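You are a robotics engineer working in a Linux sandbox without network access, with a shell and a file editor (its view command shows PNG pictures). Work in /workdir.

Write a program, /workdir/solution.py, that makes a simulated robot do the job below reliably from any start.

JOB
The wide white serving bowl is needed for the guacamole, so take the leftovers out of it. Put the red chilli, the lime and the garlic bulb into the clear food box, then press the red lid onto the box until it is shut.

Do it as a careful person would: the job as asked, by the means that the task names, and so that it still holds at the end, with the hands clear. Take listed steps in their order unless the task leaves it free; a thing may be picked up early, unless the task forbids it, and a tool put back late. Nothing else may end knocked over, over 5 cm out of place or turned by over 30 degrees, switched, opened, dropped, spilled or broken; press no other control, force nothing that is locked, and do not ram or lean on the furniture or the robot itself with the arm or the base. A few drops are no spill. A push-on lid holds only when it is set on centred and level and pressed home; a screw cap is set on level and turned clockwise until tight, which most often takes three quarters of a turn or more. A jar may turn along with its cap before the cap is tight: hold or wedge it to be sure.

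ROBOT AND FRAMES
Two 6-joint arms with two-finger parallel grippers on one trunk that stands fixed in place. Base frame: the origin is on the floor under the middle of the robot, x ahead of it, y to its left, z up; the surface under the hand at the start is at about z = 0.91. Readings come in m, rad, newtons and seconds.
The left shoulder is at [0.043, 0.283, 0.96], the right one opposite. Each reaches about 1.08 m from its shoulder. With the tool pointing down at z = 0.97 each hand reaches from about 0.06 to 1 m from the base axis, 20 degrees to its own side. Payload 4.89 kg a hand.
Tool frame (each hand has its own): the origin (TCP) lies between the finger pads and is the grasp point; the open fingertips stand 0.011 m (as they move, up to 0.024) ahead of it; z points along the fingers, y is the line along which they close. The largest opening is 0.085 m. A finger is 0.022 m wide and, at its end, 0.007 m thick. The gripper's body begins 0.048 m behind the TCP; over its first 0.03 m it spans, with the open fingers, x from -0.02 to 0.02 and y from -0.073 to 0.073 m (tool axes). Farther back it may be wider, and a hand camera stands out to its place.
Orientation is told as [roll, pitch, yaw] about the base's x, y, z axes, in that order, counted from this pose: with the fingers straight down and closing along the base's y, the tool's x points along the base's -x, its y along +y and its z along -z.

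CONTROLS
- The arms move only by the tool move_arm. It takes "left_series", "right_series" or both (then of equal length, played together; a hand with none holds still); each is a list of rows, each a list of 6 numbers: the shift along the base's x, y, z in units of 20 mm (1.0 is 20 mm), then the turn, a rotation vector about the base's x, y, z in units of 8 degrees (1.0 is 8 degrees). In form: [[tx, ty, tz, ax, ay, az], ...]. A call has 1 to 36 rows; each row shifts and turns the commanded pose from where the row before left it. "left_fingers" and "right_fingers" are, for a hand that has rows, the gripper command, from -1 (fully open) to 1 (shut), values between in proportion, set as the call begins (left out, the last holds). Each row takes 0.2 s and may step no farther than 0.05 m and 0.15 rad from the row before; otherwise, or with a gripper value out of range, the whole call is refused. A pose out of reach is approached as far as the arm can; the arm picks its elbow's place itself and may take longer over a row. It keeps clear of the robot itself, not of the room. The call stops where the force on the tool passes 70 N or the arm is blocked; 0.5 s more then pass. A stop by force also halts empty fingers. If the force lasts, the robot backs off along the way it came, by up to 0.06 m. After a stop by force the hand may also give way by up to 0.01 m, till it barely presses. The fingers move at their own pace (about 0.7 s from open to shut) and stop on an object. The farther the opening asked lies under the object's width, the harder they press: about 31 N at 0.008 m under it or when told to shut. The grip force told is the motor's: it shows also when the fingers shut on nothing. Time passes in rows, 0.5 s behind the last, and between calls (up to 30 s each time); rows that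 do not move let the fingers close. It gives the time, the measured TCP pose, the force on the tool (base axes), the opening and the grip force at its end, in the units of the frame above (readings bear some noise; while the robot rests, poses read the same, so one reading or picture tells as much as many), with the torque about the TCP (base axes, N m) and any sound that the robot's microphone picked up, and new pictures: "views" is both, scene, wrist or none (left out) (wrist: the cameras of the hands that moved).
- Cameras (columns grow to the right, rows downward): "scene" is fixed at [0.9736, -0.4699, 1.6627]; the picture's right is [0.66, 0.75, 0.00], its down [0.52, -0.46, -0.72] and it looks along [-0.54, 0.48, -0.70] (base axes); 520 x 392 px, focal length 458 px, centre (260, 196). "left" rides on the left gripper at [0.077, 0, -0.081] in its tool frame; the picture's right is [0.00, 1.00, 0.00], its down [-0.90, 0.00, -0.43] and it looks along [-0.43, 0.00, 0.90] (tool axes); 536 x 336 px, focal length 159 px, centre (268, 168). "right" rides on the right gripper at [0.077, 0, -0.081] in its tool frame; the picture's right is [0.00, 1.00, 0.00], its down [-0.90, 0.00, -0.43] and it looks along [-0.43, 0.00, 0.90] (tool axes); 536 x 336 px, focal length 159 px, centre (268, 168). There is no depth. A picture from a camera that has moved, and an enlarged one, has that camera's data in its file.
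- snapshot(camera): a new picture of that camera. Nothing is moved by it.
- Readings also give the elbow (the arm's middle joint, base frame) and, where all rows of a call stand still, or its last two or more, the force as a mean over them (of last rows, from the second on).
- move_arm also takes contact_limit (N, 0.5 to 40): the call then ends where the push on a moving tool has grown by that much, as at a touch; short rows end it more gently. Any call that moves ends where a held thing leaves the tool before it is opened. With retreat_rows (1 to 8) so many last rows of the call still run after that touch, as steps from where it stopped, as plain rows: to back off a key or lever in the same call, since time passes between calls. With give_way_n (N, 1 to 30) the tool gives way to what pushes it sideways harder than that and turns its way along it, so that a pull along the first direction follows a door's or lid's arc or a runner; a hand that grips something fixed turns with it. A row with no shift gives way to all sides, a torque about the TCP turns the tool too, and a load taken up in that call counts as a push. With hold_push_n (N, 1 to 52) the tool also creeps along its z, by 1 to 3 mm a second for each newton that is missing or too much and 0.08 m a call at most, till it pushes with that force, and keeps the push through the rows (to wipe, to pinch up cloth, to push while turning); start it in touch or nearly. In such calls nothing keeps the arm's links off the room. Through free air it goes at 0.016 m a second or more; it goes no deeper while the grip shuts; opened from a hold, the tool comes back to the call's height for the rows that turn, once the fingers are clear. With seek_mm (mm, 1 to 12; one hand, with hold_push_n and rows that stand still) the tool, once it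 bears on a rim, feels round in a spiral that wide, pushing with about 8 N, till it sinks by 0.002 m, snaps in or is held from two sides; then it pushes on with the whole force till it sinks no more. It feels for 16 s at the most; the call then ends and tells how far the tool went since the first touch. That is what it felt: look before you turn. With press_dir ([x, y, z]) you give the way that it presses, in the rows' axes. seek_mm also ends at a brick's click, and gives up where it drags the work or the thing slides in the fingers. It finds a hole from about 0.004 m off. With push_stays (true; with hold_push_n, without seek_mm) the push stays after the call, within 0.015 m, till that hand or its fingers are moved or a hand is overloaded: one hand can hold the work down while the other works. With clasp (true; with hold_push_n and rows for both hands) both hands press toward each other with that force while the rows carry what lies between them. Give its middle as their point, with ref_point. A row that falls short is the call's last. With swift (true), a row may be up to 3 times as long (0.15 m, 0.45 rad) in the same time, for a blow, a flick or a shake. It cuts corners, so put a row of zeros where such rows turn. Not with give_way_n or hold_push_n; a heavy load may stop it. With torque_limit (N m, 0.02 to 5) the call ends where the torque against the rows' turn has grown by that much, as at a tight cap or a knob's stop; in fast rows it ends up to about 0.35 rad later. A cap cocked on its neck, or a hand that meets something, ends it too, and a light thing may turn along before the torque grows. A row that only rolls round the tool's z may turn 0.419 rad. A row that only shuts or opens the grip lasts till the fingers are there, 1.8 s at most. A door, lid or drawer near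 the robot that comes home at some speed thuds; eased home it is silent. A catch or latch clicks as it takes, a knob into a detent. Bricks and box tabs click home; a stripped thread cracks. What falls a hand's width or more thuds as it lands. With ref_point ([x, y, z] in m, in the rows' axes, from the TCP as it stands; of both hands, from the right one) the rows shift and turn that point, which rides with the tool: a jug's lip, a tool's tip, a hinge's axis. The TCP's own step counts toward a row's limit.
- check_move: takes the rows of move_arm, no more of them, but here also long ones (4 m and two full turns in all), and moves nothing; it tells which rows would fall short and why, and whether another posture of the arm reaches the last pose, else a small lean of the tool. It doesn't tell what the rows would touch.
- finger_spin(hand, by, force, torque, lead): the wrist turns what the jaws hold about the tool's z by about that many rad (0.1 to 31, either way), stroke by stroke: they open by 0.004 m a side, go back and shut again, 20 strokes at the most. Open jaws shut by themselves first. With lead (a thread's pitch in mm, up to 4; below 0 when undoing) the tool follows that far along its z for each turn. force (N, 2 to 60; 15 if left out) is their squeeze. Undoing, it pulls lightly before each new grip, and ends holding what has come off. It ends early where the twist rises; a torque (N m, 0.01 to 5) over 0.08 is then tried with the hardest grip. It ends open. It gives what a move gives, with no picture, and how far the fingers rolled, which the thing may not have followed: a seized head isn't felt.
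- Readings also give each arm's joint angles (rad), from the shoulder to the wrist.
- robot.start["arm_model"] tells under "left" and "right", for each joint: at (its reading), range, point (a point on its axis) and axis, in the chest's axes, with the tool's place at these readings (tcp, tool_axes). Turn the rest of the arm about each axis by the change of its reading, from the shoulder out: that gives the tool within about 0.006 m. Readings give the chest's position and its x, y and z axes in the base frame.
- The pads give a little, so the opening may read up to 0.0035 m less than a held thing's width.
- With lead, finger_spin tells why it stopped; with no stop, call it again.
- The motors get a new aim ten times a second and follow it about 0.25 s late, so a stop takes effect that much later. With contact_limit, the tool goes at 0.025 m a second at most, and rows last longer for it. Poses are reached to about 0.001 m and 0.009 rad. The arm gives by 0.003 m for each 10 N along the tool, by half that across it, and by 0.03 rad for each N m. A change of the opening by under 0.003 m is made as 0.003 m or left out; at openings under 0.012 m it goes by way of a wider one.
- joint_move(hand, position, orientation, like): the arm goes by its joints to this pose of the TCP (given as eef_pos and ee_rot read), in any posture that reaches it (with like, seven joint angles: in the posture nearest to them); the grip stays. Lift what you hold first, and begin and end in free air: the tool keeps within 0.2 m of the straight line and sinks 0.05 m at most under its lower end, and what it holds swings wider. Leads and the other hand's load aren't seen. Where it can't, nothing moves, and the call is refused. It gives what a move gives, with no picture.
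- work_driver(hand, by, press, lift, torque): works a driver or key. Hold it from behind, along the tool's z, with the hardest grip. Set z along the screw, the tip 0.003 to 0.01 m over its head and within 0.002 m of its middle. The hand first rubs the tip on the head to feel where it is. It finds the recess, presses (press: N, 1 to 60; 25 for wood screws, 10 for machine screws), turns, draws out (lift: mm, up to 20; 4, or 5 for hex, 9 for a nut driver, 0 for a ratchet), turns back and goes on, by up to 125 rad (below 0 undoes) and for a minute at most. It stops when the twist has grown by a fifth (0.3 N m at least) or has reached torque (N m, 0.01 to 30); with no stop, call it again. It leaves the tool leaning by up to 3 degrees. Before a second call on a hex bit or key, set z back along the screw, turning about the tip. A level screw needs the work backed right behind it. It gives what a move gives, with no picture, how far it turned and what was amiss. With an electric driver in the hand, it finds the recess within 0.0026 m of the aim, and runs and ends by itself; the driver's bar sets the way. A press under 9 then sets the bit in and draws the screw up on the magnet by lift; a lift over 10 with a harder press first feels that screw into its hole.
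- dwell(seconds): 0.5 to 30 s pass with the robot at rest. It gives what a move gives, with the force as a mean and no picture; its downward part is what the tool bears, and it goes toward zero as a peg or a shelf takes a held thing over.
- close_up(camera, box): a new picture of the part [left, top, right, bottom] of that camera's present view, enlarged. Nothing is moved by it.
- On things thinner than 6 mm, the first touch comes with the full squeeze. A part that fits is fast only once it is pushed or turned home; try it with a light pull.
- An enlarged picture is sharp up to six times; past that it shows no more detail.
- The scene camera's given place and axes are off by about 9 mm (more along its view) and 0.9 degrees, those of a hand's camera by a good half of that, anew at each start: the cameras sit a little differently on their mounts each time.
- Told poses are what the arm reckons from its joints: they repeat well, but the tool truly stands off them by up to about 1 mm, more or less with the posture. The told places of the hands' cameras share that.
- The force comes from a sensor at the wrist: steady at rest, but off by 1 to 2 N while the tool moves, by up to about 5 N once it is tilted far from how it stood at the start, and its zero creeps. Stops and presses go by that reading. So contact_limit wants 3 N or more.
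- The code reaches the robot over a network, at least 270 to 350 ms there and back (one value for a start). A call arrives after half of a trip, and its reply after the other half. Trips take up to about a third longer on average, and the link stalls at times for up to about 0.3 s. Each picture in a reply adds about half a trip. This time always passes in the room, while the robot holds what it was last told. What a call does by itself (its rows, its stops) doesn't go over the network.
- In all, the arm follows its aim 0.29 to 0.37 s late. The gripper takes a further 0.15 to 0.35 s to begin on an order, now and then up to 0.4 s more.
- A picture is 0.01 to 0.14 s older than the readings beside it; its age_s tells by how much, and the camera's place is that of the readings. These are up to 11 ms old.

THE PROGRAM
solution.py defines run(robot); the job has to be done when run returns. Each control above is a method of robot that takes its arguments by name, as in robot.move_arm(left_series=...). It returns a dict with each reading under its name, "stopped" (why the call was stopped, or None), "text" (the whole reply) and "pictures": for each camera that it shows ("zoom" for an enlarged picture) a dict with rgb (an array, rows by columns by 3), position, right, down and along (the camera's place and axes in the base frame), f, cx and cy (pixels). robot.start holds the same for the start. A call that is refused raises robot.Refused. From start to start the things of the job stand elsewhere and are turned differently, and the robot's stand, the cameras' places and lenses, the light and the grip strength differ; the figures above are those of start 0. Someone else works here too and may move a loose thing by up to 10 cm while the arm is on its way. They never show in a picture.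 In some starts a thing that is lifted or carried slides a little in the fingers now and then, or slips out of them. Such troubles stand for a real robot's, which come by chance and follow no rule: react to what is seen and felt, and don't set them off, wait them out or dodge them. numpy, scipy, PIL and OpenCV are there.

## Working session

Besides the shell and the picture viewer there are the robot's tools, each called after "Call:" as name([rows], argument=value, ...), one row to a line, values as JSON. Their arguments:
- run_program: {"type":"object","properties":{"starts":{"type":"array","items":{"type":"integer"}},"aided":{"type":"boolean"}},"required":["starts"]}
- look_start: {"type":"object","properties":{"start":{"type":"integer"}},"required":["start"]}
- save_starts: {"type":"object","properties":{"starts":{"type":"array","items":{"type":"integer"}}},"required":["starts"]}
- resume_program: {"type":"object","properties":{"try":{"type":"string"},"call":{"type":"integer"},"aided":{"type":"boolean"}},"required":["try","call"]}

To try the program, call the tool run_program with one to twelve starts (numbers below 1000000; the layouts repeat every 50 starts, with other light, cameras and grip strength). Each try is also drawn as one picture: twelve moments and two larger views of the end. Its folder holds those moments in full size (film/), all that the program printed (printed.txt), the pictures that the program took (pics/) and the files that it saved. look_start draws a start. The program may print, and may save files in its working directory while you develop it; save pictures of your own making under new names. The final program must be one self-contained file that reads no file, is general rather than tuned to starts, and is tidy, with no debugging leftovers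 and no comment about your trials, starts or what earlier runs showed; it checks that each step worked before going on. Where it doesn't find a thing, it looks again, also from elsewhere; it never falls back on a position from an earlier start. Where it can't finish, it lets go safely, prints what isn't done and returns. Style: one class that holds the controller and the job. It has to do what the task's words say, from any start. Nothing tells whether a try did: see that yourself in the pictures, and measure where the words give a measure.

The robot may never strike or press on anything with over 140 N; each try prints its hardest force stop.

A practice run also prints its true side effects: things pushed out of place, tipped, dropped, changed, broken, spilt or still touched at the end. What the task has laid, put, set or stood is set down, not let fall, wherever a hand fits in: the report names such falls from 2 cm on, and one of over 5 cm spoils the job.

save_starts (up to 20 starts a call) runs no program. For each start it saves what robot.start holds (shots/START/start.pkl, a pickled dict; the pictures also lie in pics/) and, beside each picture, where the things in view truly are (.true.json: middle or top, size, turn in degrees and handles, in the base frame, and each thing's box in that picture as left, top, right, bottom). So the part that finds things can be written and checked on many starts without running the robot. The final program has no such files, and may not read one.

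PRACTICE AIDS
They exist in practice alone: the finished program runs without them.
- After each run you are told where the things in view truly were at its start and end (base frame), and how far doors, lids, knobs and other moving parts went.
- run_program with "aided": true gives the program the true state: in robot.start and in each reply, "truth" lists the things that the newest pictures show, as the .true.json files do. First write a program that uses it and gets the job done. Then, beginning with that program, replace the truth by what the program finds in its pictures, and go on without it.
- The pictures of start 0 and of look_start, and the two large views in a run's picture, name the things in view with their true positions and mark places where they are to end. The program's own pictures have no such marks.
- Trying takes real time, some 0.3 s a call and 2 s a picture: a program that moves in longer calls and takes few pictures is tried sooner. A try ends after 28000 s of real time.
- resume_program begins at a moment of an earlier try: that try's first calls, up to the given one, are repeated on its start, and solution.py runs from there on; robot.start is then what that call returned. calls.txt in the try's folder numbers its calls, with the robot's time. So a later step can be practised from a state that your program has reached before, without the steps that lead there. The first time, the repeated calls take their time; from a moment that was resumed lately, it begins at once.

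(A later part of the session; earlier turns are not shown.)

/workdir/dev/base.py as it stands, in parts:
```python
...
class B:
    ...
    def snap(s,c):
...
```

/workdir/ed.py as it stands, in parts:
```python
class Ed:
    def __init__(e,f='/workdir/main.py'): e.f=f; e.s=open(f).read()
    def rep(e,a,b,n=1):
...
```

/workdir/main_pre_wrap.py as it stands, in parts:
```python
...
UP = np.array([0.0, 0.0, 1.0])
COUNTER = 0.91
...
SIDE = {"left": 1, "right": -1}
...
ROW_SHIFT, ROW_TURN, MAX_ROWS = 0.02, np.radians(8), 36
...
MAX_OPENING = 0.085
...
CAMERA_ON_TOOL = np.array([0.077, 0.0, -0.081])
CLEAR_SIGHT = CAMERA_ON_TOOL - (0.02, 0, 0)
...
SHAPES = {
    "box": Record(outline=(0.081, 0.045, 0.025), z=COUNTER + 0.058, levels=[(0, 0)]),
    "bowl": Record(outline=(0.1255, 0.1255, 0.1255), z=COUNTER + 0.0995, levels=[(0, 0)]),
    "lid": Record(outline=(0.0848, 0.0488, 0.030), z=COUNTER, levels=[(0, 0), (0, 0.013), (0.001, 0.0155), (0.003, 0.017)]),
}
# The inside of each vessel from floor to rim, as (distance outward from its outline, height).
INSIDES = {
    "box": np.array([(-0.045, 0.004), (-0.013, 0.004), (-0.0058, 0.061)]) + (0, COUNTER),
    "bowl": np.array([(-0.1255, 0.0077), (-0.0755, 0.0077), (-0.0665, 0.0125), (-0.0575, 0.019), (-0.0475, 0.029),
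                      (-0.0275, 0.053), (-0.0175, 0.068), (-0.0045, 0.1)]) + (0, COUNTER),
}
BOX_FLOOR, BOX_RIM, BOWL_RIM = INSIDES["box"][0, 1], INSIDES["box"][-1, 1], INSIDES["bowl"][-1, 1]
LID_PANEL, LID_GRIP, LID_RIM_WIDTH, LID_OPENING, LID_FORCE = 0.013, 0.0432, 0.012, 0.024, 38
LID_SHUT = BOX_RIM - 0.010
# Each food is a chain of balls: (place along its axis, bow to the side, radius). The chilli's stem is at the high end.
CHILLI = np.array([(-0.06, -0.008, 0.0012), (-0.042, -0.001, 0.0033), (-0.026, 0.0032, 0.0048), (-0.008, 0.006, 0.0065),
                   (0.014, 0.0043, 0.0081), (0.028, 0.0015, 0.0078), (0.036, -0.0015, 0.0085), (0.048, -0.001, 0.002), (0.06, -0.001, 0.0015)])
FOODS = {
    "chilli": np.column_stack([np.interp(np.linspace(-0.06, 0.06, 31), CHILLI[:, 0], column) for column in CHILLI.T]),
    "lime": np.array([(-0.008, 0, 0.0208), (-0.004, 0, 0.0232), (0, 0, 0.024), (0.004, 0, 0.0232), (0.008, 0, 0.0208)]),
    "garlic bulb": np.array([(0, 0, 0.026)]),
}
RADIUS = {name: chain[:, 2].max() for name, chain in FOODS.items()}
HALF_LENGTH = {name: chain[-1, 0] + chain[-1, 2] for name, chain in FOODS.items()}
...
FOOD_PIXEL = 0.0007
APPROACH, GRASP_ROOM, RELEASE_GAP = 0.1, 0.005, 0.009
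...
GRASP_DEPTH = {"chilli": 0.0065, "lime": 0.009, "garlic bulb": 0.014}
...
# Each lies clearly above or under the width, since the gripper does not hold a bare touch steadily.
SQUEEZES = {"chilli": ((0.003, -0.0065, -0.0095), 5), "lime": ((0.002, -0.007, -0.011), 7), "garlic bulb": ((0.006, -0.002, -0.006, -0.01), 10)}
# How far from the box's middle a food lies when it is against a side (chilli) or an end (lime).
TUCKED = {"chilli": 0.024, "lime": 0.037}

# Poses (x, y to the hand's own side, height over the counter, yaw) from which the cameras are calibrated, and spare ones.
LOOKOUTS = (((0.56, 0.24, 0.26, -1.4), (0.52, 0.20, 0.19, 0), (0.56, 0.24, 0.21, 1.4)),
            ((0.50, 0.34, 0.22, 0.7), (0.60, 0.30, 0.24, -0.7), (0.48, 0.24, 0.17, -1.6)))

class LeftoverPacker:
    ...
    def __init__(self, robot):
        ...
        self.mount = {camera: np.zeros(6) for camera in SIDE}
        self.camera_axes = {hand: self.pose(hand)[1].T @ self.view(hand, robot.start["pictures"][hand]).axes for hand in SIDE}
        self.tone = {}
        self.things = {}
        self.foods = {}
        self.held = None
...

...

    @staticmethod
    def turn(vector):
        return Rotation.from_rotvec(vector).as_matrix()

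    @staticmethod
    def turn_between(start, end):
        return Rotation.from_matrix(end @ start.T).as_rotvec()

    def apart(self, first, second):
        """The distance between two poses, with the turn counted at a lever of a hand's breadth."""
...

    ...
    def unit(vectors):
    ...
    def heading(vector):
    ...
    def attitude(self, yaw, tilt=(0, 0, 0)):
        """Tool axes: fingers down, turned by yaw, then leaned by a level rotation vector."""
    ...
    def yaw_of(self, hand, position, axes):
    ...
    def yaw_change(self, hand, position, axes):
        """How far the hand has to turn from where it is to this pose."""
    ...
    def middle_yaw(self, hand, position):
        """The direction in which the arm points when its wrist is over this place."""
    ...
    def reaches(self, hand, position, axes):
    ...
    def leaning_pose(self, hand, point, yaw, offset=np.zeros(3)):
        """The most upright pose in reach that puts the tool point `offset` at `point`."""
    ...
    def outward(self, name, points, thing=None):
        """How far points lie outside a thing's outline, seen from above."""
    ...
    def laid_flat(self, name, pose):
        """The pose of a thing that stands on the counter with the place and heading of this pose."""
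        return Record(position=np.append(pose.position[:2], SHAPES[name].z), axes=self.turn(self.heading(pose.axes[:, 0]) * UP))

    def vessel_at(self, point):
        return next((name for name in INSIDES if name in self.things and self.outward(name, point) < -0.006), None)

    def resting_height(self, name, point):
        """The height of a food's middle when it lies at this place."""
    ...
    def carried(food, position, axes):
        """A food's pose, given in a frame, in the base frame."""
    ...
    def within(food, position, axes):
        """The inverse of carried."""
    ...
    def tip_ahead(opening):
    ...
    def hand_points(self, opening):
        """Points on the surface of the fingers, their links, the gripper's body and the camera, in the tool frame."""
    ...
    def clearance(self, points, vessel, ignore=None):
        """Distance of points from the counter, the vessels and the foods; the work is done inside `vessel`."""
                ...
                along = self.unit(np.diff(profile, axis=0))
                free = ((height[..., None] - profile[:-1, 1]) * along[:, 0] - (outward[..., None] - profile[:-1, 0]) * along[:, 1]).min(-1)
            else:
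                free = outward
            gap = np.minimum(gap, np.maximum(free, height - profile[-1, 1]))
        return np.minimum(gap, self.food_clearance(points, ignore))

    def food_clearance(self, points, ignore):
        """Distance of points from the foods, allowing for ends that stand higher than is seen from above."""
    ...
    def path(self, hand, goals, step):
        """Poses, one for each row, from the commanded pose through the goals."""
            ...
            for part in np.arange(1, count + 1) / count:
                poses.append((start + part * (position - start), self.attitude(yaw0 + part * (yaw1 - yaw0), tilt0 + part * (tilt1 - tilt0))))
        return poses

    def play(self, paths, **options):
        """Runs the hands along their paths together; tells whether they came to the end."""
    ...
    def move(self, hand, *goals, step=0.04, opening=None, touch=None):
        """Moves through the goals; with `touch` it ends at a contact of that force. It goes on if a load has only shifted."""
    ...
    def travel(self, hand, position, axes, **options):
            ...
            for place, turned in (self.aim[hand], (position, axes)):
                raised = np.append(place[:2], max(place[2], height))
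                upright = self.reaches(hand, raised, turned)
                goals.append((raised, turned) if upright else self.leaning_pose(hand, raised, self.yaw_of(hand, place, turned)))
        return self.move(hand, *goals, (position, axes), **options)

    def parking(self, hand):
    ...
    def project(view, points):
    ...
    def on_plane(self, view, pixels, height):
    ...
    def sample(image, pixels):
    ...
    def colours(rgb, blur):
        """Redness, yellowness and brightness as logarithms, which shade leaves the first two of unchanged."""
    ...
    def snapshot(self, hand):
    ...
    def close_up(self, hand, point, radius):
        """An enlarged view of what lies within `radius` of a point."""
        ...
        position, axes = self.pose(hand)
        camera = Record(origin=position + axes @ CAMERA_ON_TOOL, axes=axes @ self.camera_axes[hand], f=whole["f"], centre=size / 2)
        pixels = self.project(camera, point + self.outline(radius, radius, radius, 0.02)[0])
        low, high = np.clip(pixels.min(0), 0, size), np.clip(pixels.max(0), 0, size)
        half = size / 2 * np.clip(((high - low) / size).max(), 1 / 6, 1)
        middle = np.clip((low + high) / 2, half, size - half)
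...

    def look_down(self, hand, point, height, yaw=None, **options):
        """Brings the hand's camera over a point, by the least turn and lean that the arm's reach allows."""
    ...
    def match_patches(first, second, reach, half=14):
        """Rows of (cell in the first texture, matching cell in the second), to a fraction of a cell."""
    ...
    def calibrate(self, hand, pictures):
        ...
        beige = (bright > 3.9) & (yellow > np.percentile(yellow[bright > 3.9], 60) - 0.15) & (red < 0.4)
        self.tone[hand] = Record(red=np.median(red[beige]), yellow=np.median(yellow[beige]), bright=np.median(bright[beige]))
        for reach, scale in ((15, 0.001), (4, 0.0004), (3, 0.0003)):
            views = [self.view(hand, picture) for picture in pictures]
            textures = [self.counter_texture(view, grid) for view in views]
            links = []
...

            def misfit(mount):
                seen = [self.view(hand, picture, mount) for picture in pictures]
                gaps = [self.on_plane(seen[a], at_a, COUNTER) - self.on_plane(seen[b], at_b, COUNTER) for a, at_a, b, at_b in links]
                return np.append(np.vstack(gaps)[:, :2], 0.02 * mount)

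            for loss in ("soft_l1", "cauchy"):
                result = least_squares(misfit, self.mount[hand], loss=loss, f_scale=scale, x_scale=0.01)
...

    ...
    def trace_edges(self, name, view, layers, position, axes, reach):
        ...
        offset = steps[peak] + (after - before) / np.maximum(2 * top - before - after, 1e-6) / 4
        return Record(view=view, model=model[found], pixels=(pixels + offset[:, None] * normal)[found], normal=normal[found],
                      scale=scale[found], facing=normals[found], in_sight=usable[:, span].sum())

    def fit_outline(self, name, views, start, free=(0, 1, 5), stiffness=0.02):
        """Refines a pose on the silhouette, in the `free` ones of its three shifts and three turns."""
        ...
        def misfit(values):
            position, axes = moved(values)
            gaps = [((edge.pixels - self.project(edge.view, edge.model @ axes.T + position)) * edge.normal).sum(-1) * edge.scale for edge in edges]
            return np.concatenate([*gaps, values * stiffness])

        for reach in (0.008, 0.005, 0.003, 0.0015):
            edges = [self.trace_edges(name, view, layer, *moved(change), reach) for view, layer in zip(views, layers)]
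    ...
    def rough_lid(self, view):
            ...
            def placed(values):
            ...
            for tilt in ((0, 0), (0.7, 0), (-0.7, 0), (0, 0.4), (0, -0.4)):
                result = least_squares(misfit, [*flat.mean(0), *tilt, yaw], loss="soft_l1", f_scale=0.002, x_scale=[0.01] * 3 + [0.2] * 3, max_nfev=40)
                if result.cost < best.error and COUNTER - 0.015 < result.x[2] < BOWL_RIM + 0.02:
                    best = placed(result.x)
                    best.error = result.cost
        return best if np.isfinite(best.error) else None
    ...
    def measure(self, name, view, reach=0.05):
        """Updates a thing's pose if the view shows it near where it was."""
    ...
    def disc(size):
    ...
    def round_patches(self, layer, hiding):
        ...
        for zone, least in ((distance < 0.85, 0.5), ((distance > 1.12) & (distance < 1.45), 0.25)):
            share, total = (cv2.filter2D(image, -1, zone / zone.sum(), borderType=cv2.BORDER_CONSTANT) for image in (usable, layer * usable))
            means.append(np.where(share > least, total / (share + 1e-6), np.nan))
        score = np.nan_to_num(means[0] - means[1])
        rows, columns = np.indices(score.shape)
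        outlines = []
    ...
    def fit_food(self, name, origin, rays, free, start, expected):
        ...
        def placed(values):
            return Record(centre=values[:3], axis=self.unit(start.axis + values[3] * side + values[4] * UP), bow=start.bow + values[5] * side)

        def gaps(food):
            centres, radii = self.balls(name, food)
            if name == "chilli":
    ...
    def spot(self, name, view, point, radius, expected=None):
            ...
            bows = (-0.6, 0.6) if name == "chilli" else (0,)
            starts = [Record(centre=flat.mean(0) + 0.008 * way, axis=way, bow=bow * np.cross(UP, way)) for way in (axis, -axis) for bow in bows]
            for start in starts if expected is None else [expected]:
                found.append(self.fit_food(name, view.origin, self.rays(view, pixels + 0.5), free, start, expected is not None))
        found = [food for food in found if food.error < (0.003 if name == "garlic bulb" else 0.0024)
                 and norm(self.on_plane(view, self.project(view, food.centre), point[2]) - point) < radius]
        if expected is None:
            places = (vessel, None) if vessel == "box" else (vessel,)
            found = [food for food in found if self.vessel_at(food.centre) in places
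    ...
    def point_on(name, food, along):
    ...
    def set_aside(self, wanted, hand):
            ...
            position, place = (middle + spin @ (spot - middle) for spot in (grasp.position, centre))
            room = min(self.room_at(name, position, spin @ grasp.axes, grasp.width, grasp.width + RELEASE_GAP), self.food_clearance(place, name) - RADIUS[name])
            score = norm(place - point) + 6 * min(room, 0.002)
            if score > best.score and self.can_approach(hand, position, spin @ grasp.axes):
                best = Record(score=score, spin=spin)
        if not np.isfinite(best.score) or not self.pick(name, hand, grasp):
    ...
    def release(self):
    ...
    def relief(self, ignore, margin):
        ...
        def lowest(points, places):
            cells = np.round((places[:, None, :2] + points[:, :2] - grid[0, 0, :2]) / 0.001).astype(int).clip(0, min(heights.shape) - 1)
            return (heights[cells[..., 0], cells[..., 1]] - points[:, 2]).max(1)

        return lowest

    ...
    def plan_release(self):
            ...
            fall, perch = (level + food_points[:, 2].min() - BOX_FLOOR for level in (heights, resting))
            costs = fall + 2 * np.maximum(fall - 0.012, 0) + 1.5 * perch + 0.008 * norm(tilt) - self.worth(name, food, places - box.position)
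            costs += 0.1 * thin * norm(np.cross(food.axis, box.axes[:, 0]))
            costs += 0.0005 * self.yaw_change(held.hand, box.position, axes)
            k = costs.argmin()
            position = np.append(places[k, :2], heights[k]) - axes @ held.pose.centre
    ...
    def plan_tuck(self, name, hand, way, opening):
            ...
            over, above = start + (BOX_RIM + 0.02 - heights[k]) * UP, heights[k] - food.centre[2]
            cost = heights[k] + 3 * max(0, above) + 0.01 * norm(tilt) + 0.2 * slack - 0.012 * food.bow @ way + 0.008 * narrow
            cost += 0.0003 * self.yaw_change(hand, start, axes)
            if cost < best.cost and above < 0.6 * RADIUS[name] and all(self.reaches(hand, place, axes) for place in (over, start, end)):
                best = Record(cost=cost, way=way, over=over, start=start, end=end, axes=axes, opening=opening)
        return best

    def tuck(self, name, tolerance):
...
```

```bash
cd /workdir && cat > dev/wraplines.py <<'EOF'
L = open('/workdir/main_pre_wrap.py').read().split('\n')
R = {}
def r(n, text, upto=None):
    R[n] = text.strip('\n')
    for k in range(n + 1, (upto or n) + 1): R[k] = None

r(37, '''
    "lid": Record(outline=(0.0848, 0.0488, 0.030), z=COUNTER,
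                  levels=[(0, 0), (0, 0.013), (0.001, 0.0155), (0.003, 0.017)]),
''')
r(50, '''
CHILLI = np.array([(-0.06, -0.008, 0.0012), (-0.042, -0.001, 0.0033), (-0.026, 0.0032, 0.0048),
                   (-0.008, 0.006, 0.0065), (0.014, 0.0043, 0.0081), (0.028, 0.0015, 0.0078),
                   (0.036, -0.0015, 0.0085), (0.048, -0.001, 0.002), (0.06, -0.001, 0.0015)])
''', 51)
r(68, '''
SQUEEZES = {
    "chilli": ((0.003, -0.0065, -0.0095), 5),
    "lime": ((0.002, -0.007, -0.011), 7),
    "garlic bulb": ((0.006, -0.002, -0.006, -0.01), 10),
}
''')
r(72, '''
# Poses (x, y to the hand's own side, height over the counter, yaw) for calibrating the cameras, and spare ones.
''')
r(88, '''
        self.camera_axes = {hand: self.pose(hand)[1].T @ self.view(hand, robot.start["pictures"][hand]).axes
                            for hand in SIDE}
''')
r(184, '''
        return Record(position=np.append(pose.position[:2], SHAPES[name].z),
                      axes=self.turn(self.heading(pose.axes[:, 0]) * UP))
''')
r(195, '''
        ground = np.interp(self.outward("bowl", point) + across, *INSIDES["bowl"].T)
        return (ground + np.sqrt(np.maximum(radius ** 2 - across ** 2, 0))).max()
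''')
r(236, '''
                free = ((height[..., None] - profile[:-1, 1]) * along[:, 0]
                        - (outward[..., None] - profile[:-1, 0]) * along[:, 1]).min(-1)
''')
r(276, '''
                poses.append((start + part * (position - start),
                              self.attitude(yaw0 + part * (yaw1 - yaw0), tilt0 + part * (tilt1 - tilt0))))
''')
r(285, '''
            series = {hand + "_series": [self.row(*pair) for pair in zip(poses, poses[1:])]
                      for hand, poses in parts.items()}
''', 286)
r(279, '''
    def row(self, start, end):
        shift, turn = end[0] - start[0], self.turn_between(start[1], end[1])
        return [*(shift / ROW_SHIFT).tolist(), *(turn / ROW_TURN).tolist()]

''' + '\n' + L[278])
R[279] = R[279].replace('\n\n\n', '\n\n')
r(295, '''
        """Keeps the commanded pose from drifting off the measured one; tells whether the hand came to the end."""
''')
r(302, '''
        """Moves through the goals, with `touch` up to a contact of that force; goes on if a load has only shifted."""
''')
r(327, '''
                raised = np.append(place[:2], max(place[2], height))
                upright, yaw = self.reaches(hand, raised, turned), self.yaw_of(hand, place, turned)
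                goals.append((raised, turned) if upright else self.leaning_pose(hand, raised, yaw))
''', 329)
r(339, '''
            over = self.leaning_pose(hand, raised, self.yaw_of(hand, position, axes))
            self.move(hand, over, self.parking(hand), step=0.045)
''')
r(360, '''
        return Record(camera=camera, rgb=picture["rgb"], origin=picture["position"] + axes @ mount[:3],
                      axes=axes @ self.turn(mount[3:]), f=picture["f"], centre=np.array([picture["cx"], picture["cy"]]))
''', 361)
r(400, '''
        camera = Record(origin=position + axes @ CAMERA_ON_TOOL, axes=axes @ self.camera_axes[hand],
                        f=whole["f"], centre=size / 2)
''')
r(415, '''
        wanted = np.clip(now, middle - 2.3, middle + 2.3) if yaw is None else yaw
        yaws = [wanted, *(middle + np.linspace(-2.3, 2.3, 11))]
        poses = [self.leaning_pose(hand, point, choice, CLEAR_SIGHT) for choice in yaws]
        costs = [abs(choice - wanted) + 8 * np.arccos(min(1, -axes[2, 2])) for choice, (_, axes) in zip(yaws, poses)]
''', 417)
r(455, '''
        from_above = np.vstack([self.sample(view.rgb, self.project(view, grid)) for view in views])
        red, yellow, bright = self.colours(from_above, 1.5)
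''')
r(457, '''
        self.tone[hand] = Record(red=np.median(red[beige]), yellow=np.median(yellow[beige]),
                                 bright=np.median(bright[beige]))
''')
r(463, '''
                cells = self.match_patches(textures[a], textures[b], reach)
                points = grid[0, 0] + np.pad(cells * spacing, ((0, 0), (0, 0), (0, 1)))
''')
r(468, '''
                gaps = [self.on_plane(seen[a], at_a, COUNTER) - self.on_plane(seen[b], at_b, COUNTER)
                        for a, at_a, b, at_b in links]
''')
r(484, '''
            image = (rgb[..., 1] - rgb[..., 0]) / (rgb.sum(-1) + 15) * 0.8
            usable = rgb.max(-1) > 0.3 * np.exp(tone.bright)
''')
r(495, '''
        widened = np.array(area) + half * spacing * np.array([-1, 1, -1, 1])
        grid = self.grid(widened, spacing, height + shape.levels[-1][1] / 2)
''')
r(508, '''
            cells = np.round((points @ axes.T)[:, :2].T / spacing).astype(int) + half
            np.add.at(kernel, tuple(cells), (normals @ axes.T)[:, :2] / len(points))
''')
r(542, '''
        return Record(view=view, model=model[found], pixels=(pixels + offset[:, None] * normal)[found],
                      normal=normal[found], scale=scale[found], facing=normals[found], in_sight=usable[:, span].sum())
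''', 543)
r(557, '''
            gaps = [((edge.pixels - self.project(edge.view, edge.model @ axes.T + position)) * edge.normal).sum(-1)
                    * edge.scale for edge in edges]
''')
r(564, '''
        fitting = abs(result.fun[:-len(free)]) < (0.002 if name == "bowl" else 0.001)
        facing = np.vstack([edge.facing for edge in edges])[fitting, :2]
''')
r(575, '''
        dark = ((bright < tone.bright - 1.5) & (mask == 0)).astype(np.uint8)
        hiding = cv2.dilate(dark, self.disc(9), borderType=cv2.BORDER_CONSTANT, borderValue=1)
        for contour in self.contours(mask)[-1:]:
''', 576)
r(585, '''
                axes = self.turn(values[5] * UP) @ self.turn(np.append(values[3:5], 0))
                return Record(position=values[:3], axes=axes)
''')
r(590, '''
                depths = ((lid.position - view.origin) @ normal + 0.009) / (rays @ normal)
                return self.outward("lid", view.origin + rays * depths[:, None], lid)
''')
r(593, '''
                result = least_squares(misfit, [*flat.mean(0), *tilt, yaw], loss="soft_l1", f_scale=0.002,
                                       x_scale=[0.01] * 3 + [0.2] * 3, max_nfev=40)
''')
r(630, '''
        """Whether the edges in a view lie where the thing is believed to be, even if too few to measure it by."""
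''')
r(633, '''
        gap = self.apart((found.position, found.axes), (known.position, known.axes))
        return found.share > 0.7 and found.count > 40 and gap < 0.004
''')
r(636, '''
        """Judges a last look at a place. What is missed there twice, and found in between, is only hard to see."""
''')
r(655, '''
                    inside = self.within(food, old.position, old.axes)
                    self.foods[key] = self.carried(inside, found.position, found.axes)
''')
r(660, '''
        for x, y in SURVEY_PLACES if first is None else [first[:2], *SURVEY_PLACES]:
''', 661)
r(74, L[73] + '''
# Places over which a camera goes to search the counter.
SURVEY_PLACES = ((0.55, 0.0), (0.55, 0.27), (0.55, -0.27), (0.75, 0.2), (0.75, -0.2),
                 (0.42, 0.15), (0.42, -0.15), (0.6, 0.48), (0.6, -0.48))
''')
r(689, '''
        axes = np.column_stack([right, np.cross(along, right), along])
        aimed = Record(camera=view.camera, origin=view.origin, axes=axes,
''')
r(701, '''
        red, yellow, bright = self.colours(view.rgb, 1.0)
        red, yellow, bright = red - tone.red, yellow - tone.yellow, bright - tone.bright
''')
r(718, '''
        return [contour[:, 0] for contour in self.contours(mask)
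                if 0.0004 < cv2.contourArea(contour) * FOOD_PIXEL ** 2 < 0.0045], hiding
''', 719)
r(723, L[722] + '''

    @staticmethod
    def contours(mask):
        """The outlines of the patches in a mask, the largest last."""
        return sorted(cv2.findContours(mask, cv2.RETR_EXTERNAL, cv2.CHAIN_APPROX_NONE)[0], key=cv2.contourArea)
''')
r(734, '''
            share, total = (cv2.filter2D(image, -1, zone / zone.sum(), borderType=cv2.BORDER_CONSTANT)
                            for image in (usable, layer * usable))
''')
r(743, '''
            mask = cv2.morphologyEx(mask.astype(np.uint8), cv2.MORPH_OPEN, self.disc(25))
            outlines += [contour[:, 0] for contour in self.contours(mask)[-1:]]
''', 744)
r(757, '''
            return Record(centre=values[:3], axis=self.unit(start.axis + values[3] * side + values[4] * UP),
                          bow=start.bow + values[5] * side)
''')
r(771, '''
                raised = food.centre[2] - self.resting_height(name, food.centre)
                prior = [raised, 0.025 * food.axis[2], 1e-4 * values[3]]
''')
r(777, '''
            softened = np.sign(distances) * 0.0015 * np.sqrt(np.log1p((distances / 0.0015) ** 2))
            return np.append(softened, 1.2 * np.array(prior))
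''')
r(779, '''
        scales = [0.01, 0.01, 0.01, 0.3, 0.3, 1]
        food = placed(least_squares(misfit, np.append(start.centre, [0, 0, 0]), x_scale=scales, max_nfev=40).x)
''')
r(799, '''
            starts = [Record(centre=flat.mean(0) + 0.008 * way, axis=way, bow=bow * np.cross(UP, way))
                      for way in (axis, -axis) for bow in bows]
            rays = self.rays(view, pixels + 0.5)
            for start in starts if expected is None else [expected]:
                found.append(self.fit_food(name, view.origin, rays, free, start, expected is not None))
''', 801)
r(814, '''
        loose = [name for name in FOODS if self.held is None or name != self.held.name]
        seen = {name: self.spot(name, view, middle, 0.085) for name in loose}
''')
r(824, '''
        """Looks for a food in the vessels, beginning with `first`, then on the counter, then again from other sides.
''')
r(833, '''
                    place, yaw = self.things[vessel].position, self.yaw_of("left", *self.aim["left"])
                    yaw -= np.copysign(turn, yaw - self.middle_yaw("left", place))
                    self.look_down("left", place, BOWL_RIM + 0.13, yaw)
''', 835)
r(879, '''
        open_hand = self.hand_points(opening)
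        points = np.vstack([self.hand_points(width), *(open_hand - back * UP for back in (0, 0.012, 0.024))])
''')
r(902, '''
                offset = (aside, 0, GRASP_DEPTH[name] - self.tip_ahead(width))
                position, opening = self.point_on(name, food, along) + axes @ offset, min(width + spare, MAX_OPENING)
                score = 0.1 * spare - 0.08 * abs(along - 0.024) - 0.3 * abs(aside) - awkward
                if score + GRASP_ROOM > best.score and self.can_approach(hand, position, axes):
                    room = self.room_at(name, position, axes, width, opening)
                    score += min(room, GRASP_ROOM)
                    if score > best.score:
                        best = Record(score=score, position=position, axes=axes, opening=opening, width=width, room=room)
''', 907)
r(913, '''
        """Closes the fingers in steps until they press hard enough; tells whether they have something between them."""
''')
r(934, '''
                pose = self.within(food, *self.pose(hand))
                self.held = Record(name=name, hand=hand, pose=pose, taken_at=self.aim[hand])
''')
r(945, '''
        grasps = {name: self.plan_grasp(name, hand) for name in self.foods_in("bowl") if name != wanted}
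        gaps = {name: norm(self.foods[name].centre - point) - RADIUS[name] for name in grasps}
        name = max(grasps, key=lambda name: min(grasps[name].room, GRASP_ROOM) - 0.25 * gaps[name])
''', 946)
r(187, L[186] + '''

    def foods_in(self, vessel):
        return [name for name, food in self.foods.items() if self.vessel_at(food.centre) == vessel]
''')
r(952, '''
            room = min(self.room_at(name, position, spin @ grasp.axes, grasp.width, grasp.width + RELEASE_GAP),
                       self.food_clearance(place, name) - RADIUS[name])
''')
r(1000, '''
        """A function that tells how low a rigid set of points can come over places in the box, with a side margin."""
''')
r(1003, '''
        inside_box = np.interp(self.outward("box", grid) + margin, *INSIDES["box"].T)
        heights = np.where(self.outward("bowl", grid) < 0.008, BOWL_RIM, inside_box)
''')
r(1010, '''
            cells = np.round((places[:, None, :2] + points[:, :2] - grid[0, 0, :2]) / 0.001).astype(int)
            cells = cells.clip(0, min(heights.shape) - 1)
''')
r(1024, '''
        """How well places in the box suit a food: the chilli's back belongs at a side, the lime at its thick end."""
''')
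r(1034, '''
        """Where and how to set the held food down: low in the box, flat on its floor, leaving room for what follows."""
''')
r(1040, '''
        area = (-0.004, 0.005, -0.016, 0.017) if thin else (-0.044, 0.045, -0.012, 0.013)
        places = box.position + self.grid(area, 0.002, 0).reshape(-1, 3) @ box.axes.T
''', 1041)
r(1051, '''
            costs = fall + 2 * np.maximum(fall - 0.012, 0) + 1.5 * perch + 0.008 * norm(tilt)
            costs -= self.worth(name, food, places - box.position)
''')
r(1068, '''
        view = self.close_up(held.hand, expected.centre, HALF_LENGTH[held.name] + 0.02)
        seen = self.spot(held.name, view, expected.centre, 0.03, expected)
''')
r(1077, '''
            yaw = self.yaw_of(hand, release.position, release.axes)
            self.look_down(hand, self.things["box"].position, BOX_RIM + 0.19, yaw)
''')
r(1100, '''
        """The push that brings a food against the box's wall this way, with the fingertips as low as there is room."""
''')
r(1118, '''
            cost = heights[k] + 3 * max(0, above) + 0.01 * norm(tilt) + 0.2 * slack - 0.012 * food.bow @ way
            cost += 0.008 * narrow + 0.0003 * self.yaw_change(hand, start, axes)
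            in_reach = all(self.reaches(hand, place, axes) for place in (over, start, end))
            if cost < best.cost and above < 0.6 * RADIUS[name] and in_reach:
''', 1120)
r(1125, '''
        """Pushes the chilli to a side of the box, or the lime to an end; tells whether it pushed."""
''')
r(1146, '''
        points = self.foods[name].centre, self.things["box"].position
        far = {hand: max(norm((point - self.base[hand])[:2]) for point in points) for hand in SIDE}
''')
r(1158, '''
            crowded = len(self.foods_in("bowl")) > 1 and self.vessel_at(grasp.position) == "bowl"
''')
r(1174, '''
            box_moved = norm(self.things["box"].position - box.position) > 0.004
            if box_moved or norm(self.foods[name].centre - centre) < 0.003:
''')
r(1195, '''
        down = abs(lid.position[2] + corners @ lid.axes[2] - LID_SHUT).max() < 0.005
        if down and self.vessel_at(lid.position) != "bowl":
''')
r(1202, '''
        """The hand and the grip on a long side of the lid's rim that take it up and lay it on the box most upright."""
''')
r(1205, '''
        leans = np.radians([0, -8, 8, -16, 16, -24, 24])
        for hand, side, flip, lean, end in product(SIDE, (-1, 1), (0, np.pi), leans, (0, np.pi)):
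''')
r(1210, '''
            if not all(self.reaches(hand, place + lift * UP, axes) for place, axes in poses for lift in (0, 0.025)):
''')
r(1215, '''
            room = self.clearance(self.hand_points(LID_OPENING) @ poses[0][1].T + poses[0][0], None).min()
            cost += 40 * max(0, 0.006 - room)
''')
r(1236, '''
        seen = self.measure("lid", self.view(hand, self.snapshot(hand)))
        if not seen or norm(self.things["lid"].position - lid.position) > 0.015:
''')
r(1258, '''
        """The pose on the counter, near this one and turned alike, in which the lid is clear of box and bowl."""
''')
r(1274, '''
        count = int(max(norm(lid.position - start.position) / 0.025, abs(yaws[1] - yaws[0]) / 0.1))
        for part in np.linspace(0, 1, 2 + count):
''')
r(1277, '''
            box_gap, bowl_gap = (self.outward(name, pose.position + rim @ pose.axes.T).min() for name in INSIDES)
            near = box_gap < 0.025 or bowl_gap < 0.06
            needed = BOWL_RIM + 0.015 if bowl_gap < 0.008 else BOX_RIM + 0.015 if near else 0
            stations, height = [last, pose] if needed > height or part == 0 else [pose], max(height, needed)
            for station in stations:
                raised = Record(position=np.append(station.position[:2], height), axes=station.axes)
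                goals.append(self.reachable(hand, *self.tool_for(grip, raised)))
''', 1280)
r(1293, '''
        """Lays the held lid on the box, aligned by a picture of both; without one it puts it back and seeks the box."""
''')
r(1319, '''
        """Pushes a skewed lid from its low side, so that its high side drops over the rim; tells whether it pushed."""
''')
r(1332, '''
            aside = np.cross(UP, way)
            touching = edge - aside * (tips @ aside).mean() - way * (tips @ way).max() - UP * tips[:, 2].min()
''')
r(1349, '''
        """Presses on the lid's middle with shut fingers; tells whether it snapped home and stays with the hand away."""
''')
r(1366, '''
        """Lays the lid on, eases it over the rim and presses it; takes it up again if it slips or will not snap."""
''')
r(1393, '''
        """Calibrates the hand cameras on the counter's pattern and gets a first fix on box, bowl and lid."""
''')
r(1397, '''
                goals = {hand: (np.array([x, side * y, COUNTER + height]), self.attitude(side * yaw))
                         for hand, side in SIDE.items()}
                self.play({hand: self.path(hand, [goal], 0.045) for hand, goal in goals.items()})
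''')
out = []
for n, line in enumerate(L, 1):
    if n in R:
        if R[n] is not None: out.append(R[n])
    else: out.append(line)
open('/workdir/main.py', 'w').write('\n'.join(out))
EOF
python3 dev/wraplines.py && awk 'length($0)>120 {print NR": "$0}' main.py; python3 -c "import main" && diff main_pre_wrap.py main.py | grep -v '^---' | head -700
```

```text
963:                         best = Record(score=score, position=position, axes=axes, opening=opening, width=width, room=room)
37c37,38
<     "lid": Record(outline=(0.0848, 0.0488, 0.030), z=COUNTER, levels=[(0, 0), (0, 0.013), (0.001, 0.0155), (0.003, 0.017)]),
>     "lid": Record(outline=(0.0848, 0.0488, 0.030), z=COUNTER,
>                   levels=[(0, 0), (0, 0.013), (0.001, 0.0155), (0.003, 0.017)]),
50,51c51,53
< CHILLI = np.array([(-0.06, -0.008, 0.0012), (-0.042, -0.001, 0.0033), (-0.026, 0.0032, 0.0048), (-0.008, 0.006, 0.0065),
<                    (0.014, 0.0043, 0.0081), (0.028, 0.0015, 0.0078), (0.036, -0.0015, 0.0085), (0.048, -0.001, 0.002), (0.06, -0.001, 0.0015)])
> CHILLI = np.array([(-0.06, -0.008, 0.0012), (-0.042, -0.001, 0.0033), (-0.026, 0.0032, 0.0048),
>                    (-0.008, 0.006, 0.0065), (0.014, 0.0043, 0.0081), (0.028, 0.0015, 0.0078),
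>                    (0.036, -0.0015, 0.0085), (0.048, -0.001, 0.002), (0.06, -0.001, 0.0015)])
68c70,74
< SQUEEZES = {"chilli": ((0.003, -0.0065, -0.0095), 5), "lime": ((0.002, -0.007, -0.011), 7), "garlic bulb": ((0.006, -0.002, -0.006, -0.01), 10)}
> SQUEEZES = {
>     "chilli": ((0.003, -0.0065, -0.0095), 5),
>     "lime": ((0.002, -0.007, -0.011), 7),
>     "garlic bulb": ((0.006, -0.002, -0.006, -0.01), 10),
> }
72c78
< # Poses (x, y to the hand's own side, height over the counter, yaw) from which the cameras are calibrated, and spare ones.
> # Poses (x, y to the hand's own side, height over the counter, yaw) for calibrating the cameras, and spare ones.
74a81,83
> # Places over which a camera goes to search the counter.
> SURVEY_PLACES = ((0.55, 0.0), (0.55, 0.27), (0.55, -0.27), (0.75, 0.2), (0.75, -0.2),
>                  (0.42, 0.15), (0.42, -0.15), (0.6, 0.48), (0.6, -0.48))
88c97,98
<         self.camera_axes = {hand: self.pose(hand)[1].T @ self.view(hand, robot.start["pictures"][hand]).axes for hand in SIDE}
>         self.camera_axes = {hand: self.pose(hand)[1].T @ self.view(hand, robot.start["pictures"][hand]).axes
>                             for hand in SIDE}
184c194,195
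<         return Record(position=np.append(pose.position[:2], SHAPES[name].z), axes=self.turn(self.heading(pose.axes[:, 0]) * UP))
>         return Record(position=np.append(pose.position[:2], SHAPES[name].z),
>                       axes=self.turn(self.heading(pose.axes[:, 0]) * UP))
188a200,202
>     def foods_in(self, vessel):
>         return [name for name, food in self.foods.items() if self.vessel_at(food.centre) == vessel]
> 
195c209,210
<         return (np.interp(self.outward("bowl", point) + across, *INSIDES["bowl"].T) + np.sqrt(np.maximum(radius ** 2 - across ** 2, 0))).max()
>         ground = np.interp(self.outward("bowl", point) + across, *INSIDES["bowl"].T)
>         return (ground + np.sqrt(np.maximum(radius ** 2 - across ** 2, 0))).max()
236c251,252
<                 free = ((height[..., None] - profile[:-1, 1]) * along[:, 0] - (outward[..., None] - profile[:-1, 0]) * along[:, 1]).min(-1)
>                 free = ((height[..., None] - profile[:-1, 1]) * along[:, 0]
>                         - (outward[..., None] - profile[:-1, 0]) * along[:, 1]).min(-1)
276c292,293
<                 poses.append((start + part * (position - start), self.attitude(yaw0 + part * (yaw1 - yaw0), tilt0 + part * (tilt1 - tilt0))))
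>                 poses.append((start + part * (position - start),
>                               self.attitude(yaw0 + part * (yaw1 - yaw0), tilt0 + part * (tilt1 - tilt0))))
278a296,299
>     def row(self, start, end):
>         shift, turn = end[0] - start[0], self.turn_between(start[1], end[1])
>         return [*(shift / ROW_SHIFT).tolist(), *(turn / ROW_TURN).tolist()]
> 
285,286c306,307
<             series = {hand + "_series": [[*((b[0] - a[0]) / ROW_SHIFT).tolist(), *(self.turn_between(a[1], b[1]) / ROW_TURN).tolist()]
<                                          for a, b in zip(poses, poses[1:])] for hand, poses in parts.items()}
>             series = {hand + "_series": [self.row(*pair) for pair in zip(poses, poses[1:])]
>                       for hand, poses in parts.items()}
295c316
<         """Keeps the commanded pose from drifting off the measured one; tells whether the hand came to the path's end."""
>         """Keeps the commanded pose from drifting off the measured one; tells whether the hand came to the end."""
302c323
<         """Moves through the goals; with `touch` it ends at a contact of that force. It goes on if a load has only shifted."""
>         """Moves through the goals, with `touch` up to a contact of that force; goes on if a load has only shifted."""
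328,329c349,350
<                 upright = self.reaches(hand, raised, turned)
<                 goals.append((raised, turned) if upright else self.leaning_pose(hand, raised, self.yaw_of(hand, place, turned)))
>                 upright, yaw = self.reaches(hand, raised, turned), self.yaw_of(hand, place, turned)
>                 goals.append((raised, turned) if upright else self.leaning_pose(hand, raised, yaw))
339c360,361
<             self.move(hand, self.leaning_pose(hand, raised, self.yaw_of(hand, position, axes)), self.parking(hand), step=0.045)
>             over = self.leaning_pose(hand, raised, self.yaw_of(hand, position, axes))
>             self.move(hand, over, self.parking(hand), step=0.045)
360,361c382,383
<         return Record(camera=camera, rgb=picture["rgb"], f=picture["f"], centre=np.array([picture["cx"], picture["cy"]]),
<                       origin=picture["position"] + axes @ mount[:3], axes=axes @ self.turn(mount[3:]))
>         return Record(camera=camera, rgb=picture["rgb"], origin=picture["position"] + axes @ mount[:3],
>                       axes=axes @ self.turn(mount[3:]), f=picture["f"], centre=np.array([picture["cx"], picture["cy"]]))
400c422,423
<         camera = Record(origin=position + axes @ CAMERA_ON_TOOL, axes=axes @ self.camera_axes[hand], f=whole["f"], centre=size / 2)
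>         camera = Record(origin=position + axes @ CAMERA_ON_TOOL, axes=axes @ self.camera_axes[hand],
>                         f=whole["f"], centre=size / 2)
415c438,439
<         yaws = [np.clip(now, middle - 2.3, middle + 2.3) if yaw is None else yaw, *(middle + np.linspace(-2.3, 2.3, 11))]
>         wanted = np.clip(now, middle - 2.3, middle + 2.3) if yaw is None else yaw
>         yaws = [wanted, *(middle + np.linspace(-2.3, 2.3, 11))]
417c441
<         costs = [abs(choice - yaws[0]) + 8 * np.arccos(min(1, -axes[2, 2])) for choice, (_, axes) in zip(yaws, poses)]
>         costs = [abs(choice - wanted) + 8 * np.arccos(min(1, -axes[2, 2])) for choice, (_, axes) in zip(yaws, poses)]
455c479,480
<         red, yellow, bright = self.colours(np.vstack([self.sample(view.rgb, self.project(view, grid)) for view in views]), 1.5)
>         from_above = np.vstack([self.sample(view.rgb, self.project(view, grid)) for view in views])
>         red, yellow, bright = self.colours(from_above, 1.5)
457c482,483
<         self.tone[hand] = Record(red=np.median(red[beige]), yellow=np.median(yellow[beige]), bright=np.median(bright[beige]))
>         self.tone[hand] = Record(red=np.median(red[beige]), yellow=np.median(yellow[beige]),
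>                                  bright=np.median(bright[beige]))
463c489,490
<                 points = grid[0, 0] + np.pad(self.match_patches(textures[a], textures[b], reach) * spacing, ((0, 0), (0, 0), (0, 1)))
>                 cells = self.match_patches(textures[a], textures[b], reach)
>                 points = grid[0, 0] + np.pad(cells * spacing, ((0, 0), (0, 0), (0, 1)))
468c495,496
<                 gaps = [self.on_plane(seen[a], at_a, COUNTER) - self.on_plane(seen[b], at_b, COUNTER) for a, at_a, b, at_b in links]
>                 gaps = [self.on_plane(seen[a], at_a, COUNTER) - self.on_plane(seen[b], at_b, COUNTER)
>                         for a, at_a, b, at_b in links]
484c512,513
<             image, usable = (rgb[..., 1] - rgb[..., 0]) / (rgb.sum(-1) + 15) * 0.8, rgb.max(-1) > 0.3 * np.exp(tone.bright)
>             image = (rgb[..., 1] - rgb[..., 0]) / (rgb.sum(-1) + 15) * 0.8
>             usable = rgb.max(-1) > 0.3 * np.exp(tone.bright)
495c524,525
<         grid = self.grid(np.array(area) + half * spacing * np.array([-1, 1, -1, 1]), spacing, height + shape.levels[-1][1] / 2)
>         widened = np.array(area) + half * spacing * np.array([-1, 1, -1, 1])
>         grid = self.grid(widened, spacing, height + shape.levels[-1][1] / 2)
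508c538,539
<             np.add.at(kernel, tuple(np.round((points @ axes.T)[:, :2].T / spacing).astype(int) + half), (normals @ axes.T)[:, :2] / len(points))
>             cells = np.round((points @ axes.T)[:, :2].T / spacing).astype(int) + half
>             np.add.at(kernel, tuple(cells), (normals @ axes.T)[:, :2] / len(points))
542,543c573,574
<         return Record(view=view, model=model[found], pixels=(pixels + offset[:, None] * normal)[found], normal=normal[found],
<                       scale=scale[found], facing=normals[found], in_sight=usable[:, span].sum())
>         return Record(view=view, model=model[found], pixels=(pixels + offset[:, None] * normal)[found],
>                       normal=normal[found], scale=scale[found], facing=normals[found], in_sight=usable[:, span].sum())
557c588,589
<             gaps = [((edge.pixels - self.project(edge.view, edge.model @ axes.T + position)) * edge.normal).sum(-1) * edge.scale for edge in edges]
>             gaps = [((edge.pixels - self.project(edge.view, edge.model @ axes.T + position)) * edge.normal).sum(-1)
>                     * edge.scale for edge in edges]
564c596,597
<         facing = np.vstack([edge.facing for edge in edges])[abs(result.fun[:-len(free)]) < (0.002 if name == "bowl" else 0.001), :2]
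>         fitting = abs(result.fun[:-len(free)]) < (0.002 if name == "bowl" else 0.001)
>         facing = np.vstack([edge.facing for edge in edges])[fitting, :2]
575,576c608,610
<         hiding = cv2.dilate(((bright < tone.bright - 1.5) & (mask == 0)).astype(np.uint8), self.disc(9), borderType=cv2.BORDER_CONSTANT, borderValue=1)
<         for contour in sorted(cv2.findContours(mask, cv2.RETR_EXTERNAL, cv2.CHAIN_APPROX_NONE)[0], key=cv2.contourArea)[-1:]:
>         dark = ((bright < tone.bright - 1.5) & (mask == 0)).astype(np.uint8)
>         hiding = cv2.dilate(dark, self.disc(9), borderType=cv2.BORDER_CONSTANT, borderValue=1)
>         for contour in self.contours(mask)[-1:]:
585c619,620
<                 return Record(position=values[:3], axes=self.turn(values[5] * UP) @ self.turn(np.append(values[3:5], 0)))
>                 axes = self.turn(values[5] * UP) @ self.turn(np.append(values[3:5], 0))
>                 return Record(position=values[:3], axes=axes)
590c625,626
<                 return self.outward("lid", view.origin + rays * (((lid.position - view.origin) @ normal + 0.009) / (rays @ normal))[:, None], lid)
>                 depths = ((lid.position - view.origin) @ normal + 0.009) / (rays @ normal)
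>                 return self.outward("lid", view.origin + rays * depths[:, None], lid)
593c629,630
<                 result = least_squares(misfit, [*flat.mean(0), *tilt, yaw], loss="soft_l1", f_scale=0.002, x_scale=[0.01] * 3 + [0.2] * 3, max_nfev=40)
>                 result = least_squares(misfit, [*flat.mean(0), *tilt, yaw], loss="soft_l1", f_scale=0.002,
>                                        x_scale=[0.01] * 3 + [0.2] * 3, max_nfev=40)
630c667
<         """Whether the edges in a view lie where the thing is believed to be, even if they are too few to measure it by."""
>         """Whether the edges in a view lie where the thing is believed to be, even if too few to measure it by."""
633c670,671
<         return found.share > 0.7 and found.count > 40 and self.apart((found.position, found.axes), (known.position, known.axes)) < 0.004
>         gap = self.apart((found.position, found.axes), (known.position, known.axes))
>         return found.share > 0.7 and found.count > 40 and gap < 0.004
636c674
<         """Judges a last look at a place. What is missed there twice, and found there in between, is only hard to see."""
>         """Judges a last look at a place. What is missed there twice, and found in between, is only hard to see."""
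655c693,694
<                     self.foods[key] = self.carried(self.within(food, old.position, old.axes), found.position, found.axes)
>                     inside = self.within(food, old.position, old.axes)
>                     self.foods[key] = self.carried(inside, found.position, found.axes)
660,661c699
<         places = [(0.55, 0.0), (0.55, 0.27), (0.55, -0.27), (0.75, 0.2), (0.75, -0.2), (0.42, 0.15), (0.42, -0.15), (0.6, 0.48), (0.6, -0.48)]
<         for x, y in places if first is None else [first[:2], *places]:
>         for x, y in SURVEY_PLACES if first is None else [first[:2], *SURVEY_PLACES]:
689c727,728
<         aimed = Record(camera=view.camera, origin=view.origin, axes=np.column_stack([right, np.cross(along, right), along]),
>         axes = np.column_stack([right, np.cross(along, right), along])
>         aimed = Record(camera=view.camera, origin=view.origin, axes=axes,
701c740,741
<         red, yellow, bright = (layer - level for layer, level in zip(self.colours(view.rgb, 1.0), (tone.red, tone.yellow, tone.bright)))
>         red, yellow, bright = self.colours(view.rgb, 1.0)
>         red, yellow, bright = red - tone.red, yellow - tone.yellow, bright - tone.bright
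718,719c758,759
<         contours = cv2.findContours(mask, cv2.RETR_EXTERNAL, cv2.CHAIN_APPROX_NONE)[0]
<         return [contour[:, 0] for contour in contours if 0.0004 < cv2.contourArea(contour) * FOOD_PIXEL ** 2 < 0.0045], hiding
>         return [contour[:, 0] for contour in self.contours(mask)
>                 if 0.0004 < cv2.contourArea(contour) * FOOD_PIXEL ** 2 < 0.0045], hiding
724a765,769
>     @staticmethod
>     def contours(mask):
>         """The outlines of the patches in a mask, the largest last."""
>         return sorted(cv2.findContours(mask, cv2.RETR_EXTERNAL, cv2.CHAIN_APPROX_NONE)[0], key=cv2.contourArea)
> 
734c779,780
<             share, total = (cv2.filter2D(image, -1, zone / zone.sum(), borderType=cv2.BORDER_CONSTANT) for image in (usable, layer * usable))
>             share, total = (cv2.filter2D(image, -1, zone / zone.sum(), borderType=cv2.BORDER_CONSTANT)
>                             for image in (usable, layer * usable))
743,744c789,790
<             contours = cv2.findContours(cv2.morphologyEx(mask.astype(np.uint8), cv2.MORPH_OPEN, self.disc(25)), cv2.RETR_EXTERNAL, cv2.CHAIN_APPROX_NONE)[0]
<             outlines += [contour[:, 0] for contour in sorted(contours, key=cv2.contourArea)[-1:]]
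>             mask = cv2.morphologyEx(mask.astype(np.uint8), cv2.MORPH_OPEN, self.disc(25))
>             outlines += [contour[:, 0] for contour in self.contours(mask)[-1:]]
757c803,804
<             return Record(centre=values[:3], axis=self.unit(start.axis + values[3] * side + values[4] * UP), bow=start.bow + values[5] * side)
< truncated lines 198-210 >
... scales = [0.01, 0.01, 0.01, 0.3, 0.3, 1]
>         food = placed(least_squares(misfit, np.append(start.centre, [0, 0, 0]), x_scale=scales, max_nfev=40).x)
799c849,851
<             starts = [Record(centre=flat.mean(0) + 0.008 * way, axis=way, bow=bow * np.cross(UP, way)) for way in (axis, -axis) for bow in bows]
>             starts = [Record(centre=flat.mean(0) + 0.008 * way, axis=way, bow=bow * np.cross(UP, way))
>                       for way in (axis, -axis) for bow in bows]
>             rays = self.rays(view, pixels + 0.5)
801c853
<                 found.append(self.fit_food(name, view.origin, self.rays(view, pixels + 0.5), free, start, expected is not None))
>                 found.append(self.fit_food(name, view.origin, rays, free, start, expected is not None))
814c866,867
<         seen = {name: self.spot(name, view, middle, 0.085) for name in FOODS if self.held is None or name != self.held.name}
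>         loose = [name for name in FOODS if self.held is None or name != self.held.name]
>         seen = {name: self.spot(name, view, middle, 0.085) for name in loose}
824c877
<         """Looks for a food in the vessels, beginning with `first`, then on the counter, then all over again from other sides.
>         """Looks for a food in the vessels, beginning with `first`, then on the counter, then again from other sides.
833,835c886,888
<                     middle = self.middle_yaw("left", self.things[vessel].position)
<                     yaw = self.yaw_of("left", *self.aim["left"])
<                     self.look_down("left", self.things[vessel].position, BOWL_RIM + 0.13, yaw - np.copysign(turn, yaw - middle))
>                     place, yaw = self.things[vessel].position, self.yaw_of("left", *self.aim["left"])
>                     yaw -= np.copysign(turn, yaw - self.middle_yaw("left", place))
>                     self.look_down("left", place, BOWL_RIM + 0.13, yaw)
879c932,933
<         points = np.vstack([self.hand_points(width), *(self.hand_points(opening) - back * UP for back in (0, 0.012, 0.024))])
>         open_hand = self.hand_points(opening)
>         points = np.vstack([self.hand_points(width), *(open_hand - back * UP for back in (0, 0.012, 0.024))])
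902,903c956,958
<                 position = self.point_on(name, food, along) + axes @ (aside, 0, GRASP_DEPTH[name] - self.tip_ahead(width))
<                 score, opening = 0.1 * spare - 0.08 * abs(along - 0.024) - 0.3 * abs(aside) - awkward, min(width + spare, MAX_OPENING)
>                 offset = (aside, 0, GRASP_DEPTH[name] - self.tip_ahead(width))
>                 position, opening = self.point_on(name, food, along) + axes @ offset, min(width + spare, MAX_OPENING)
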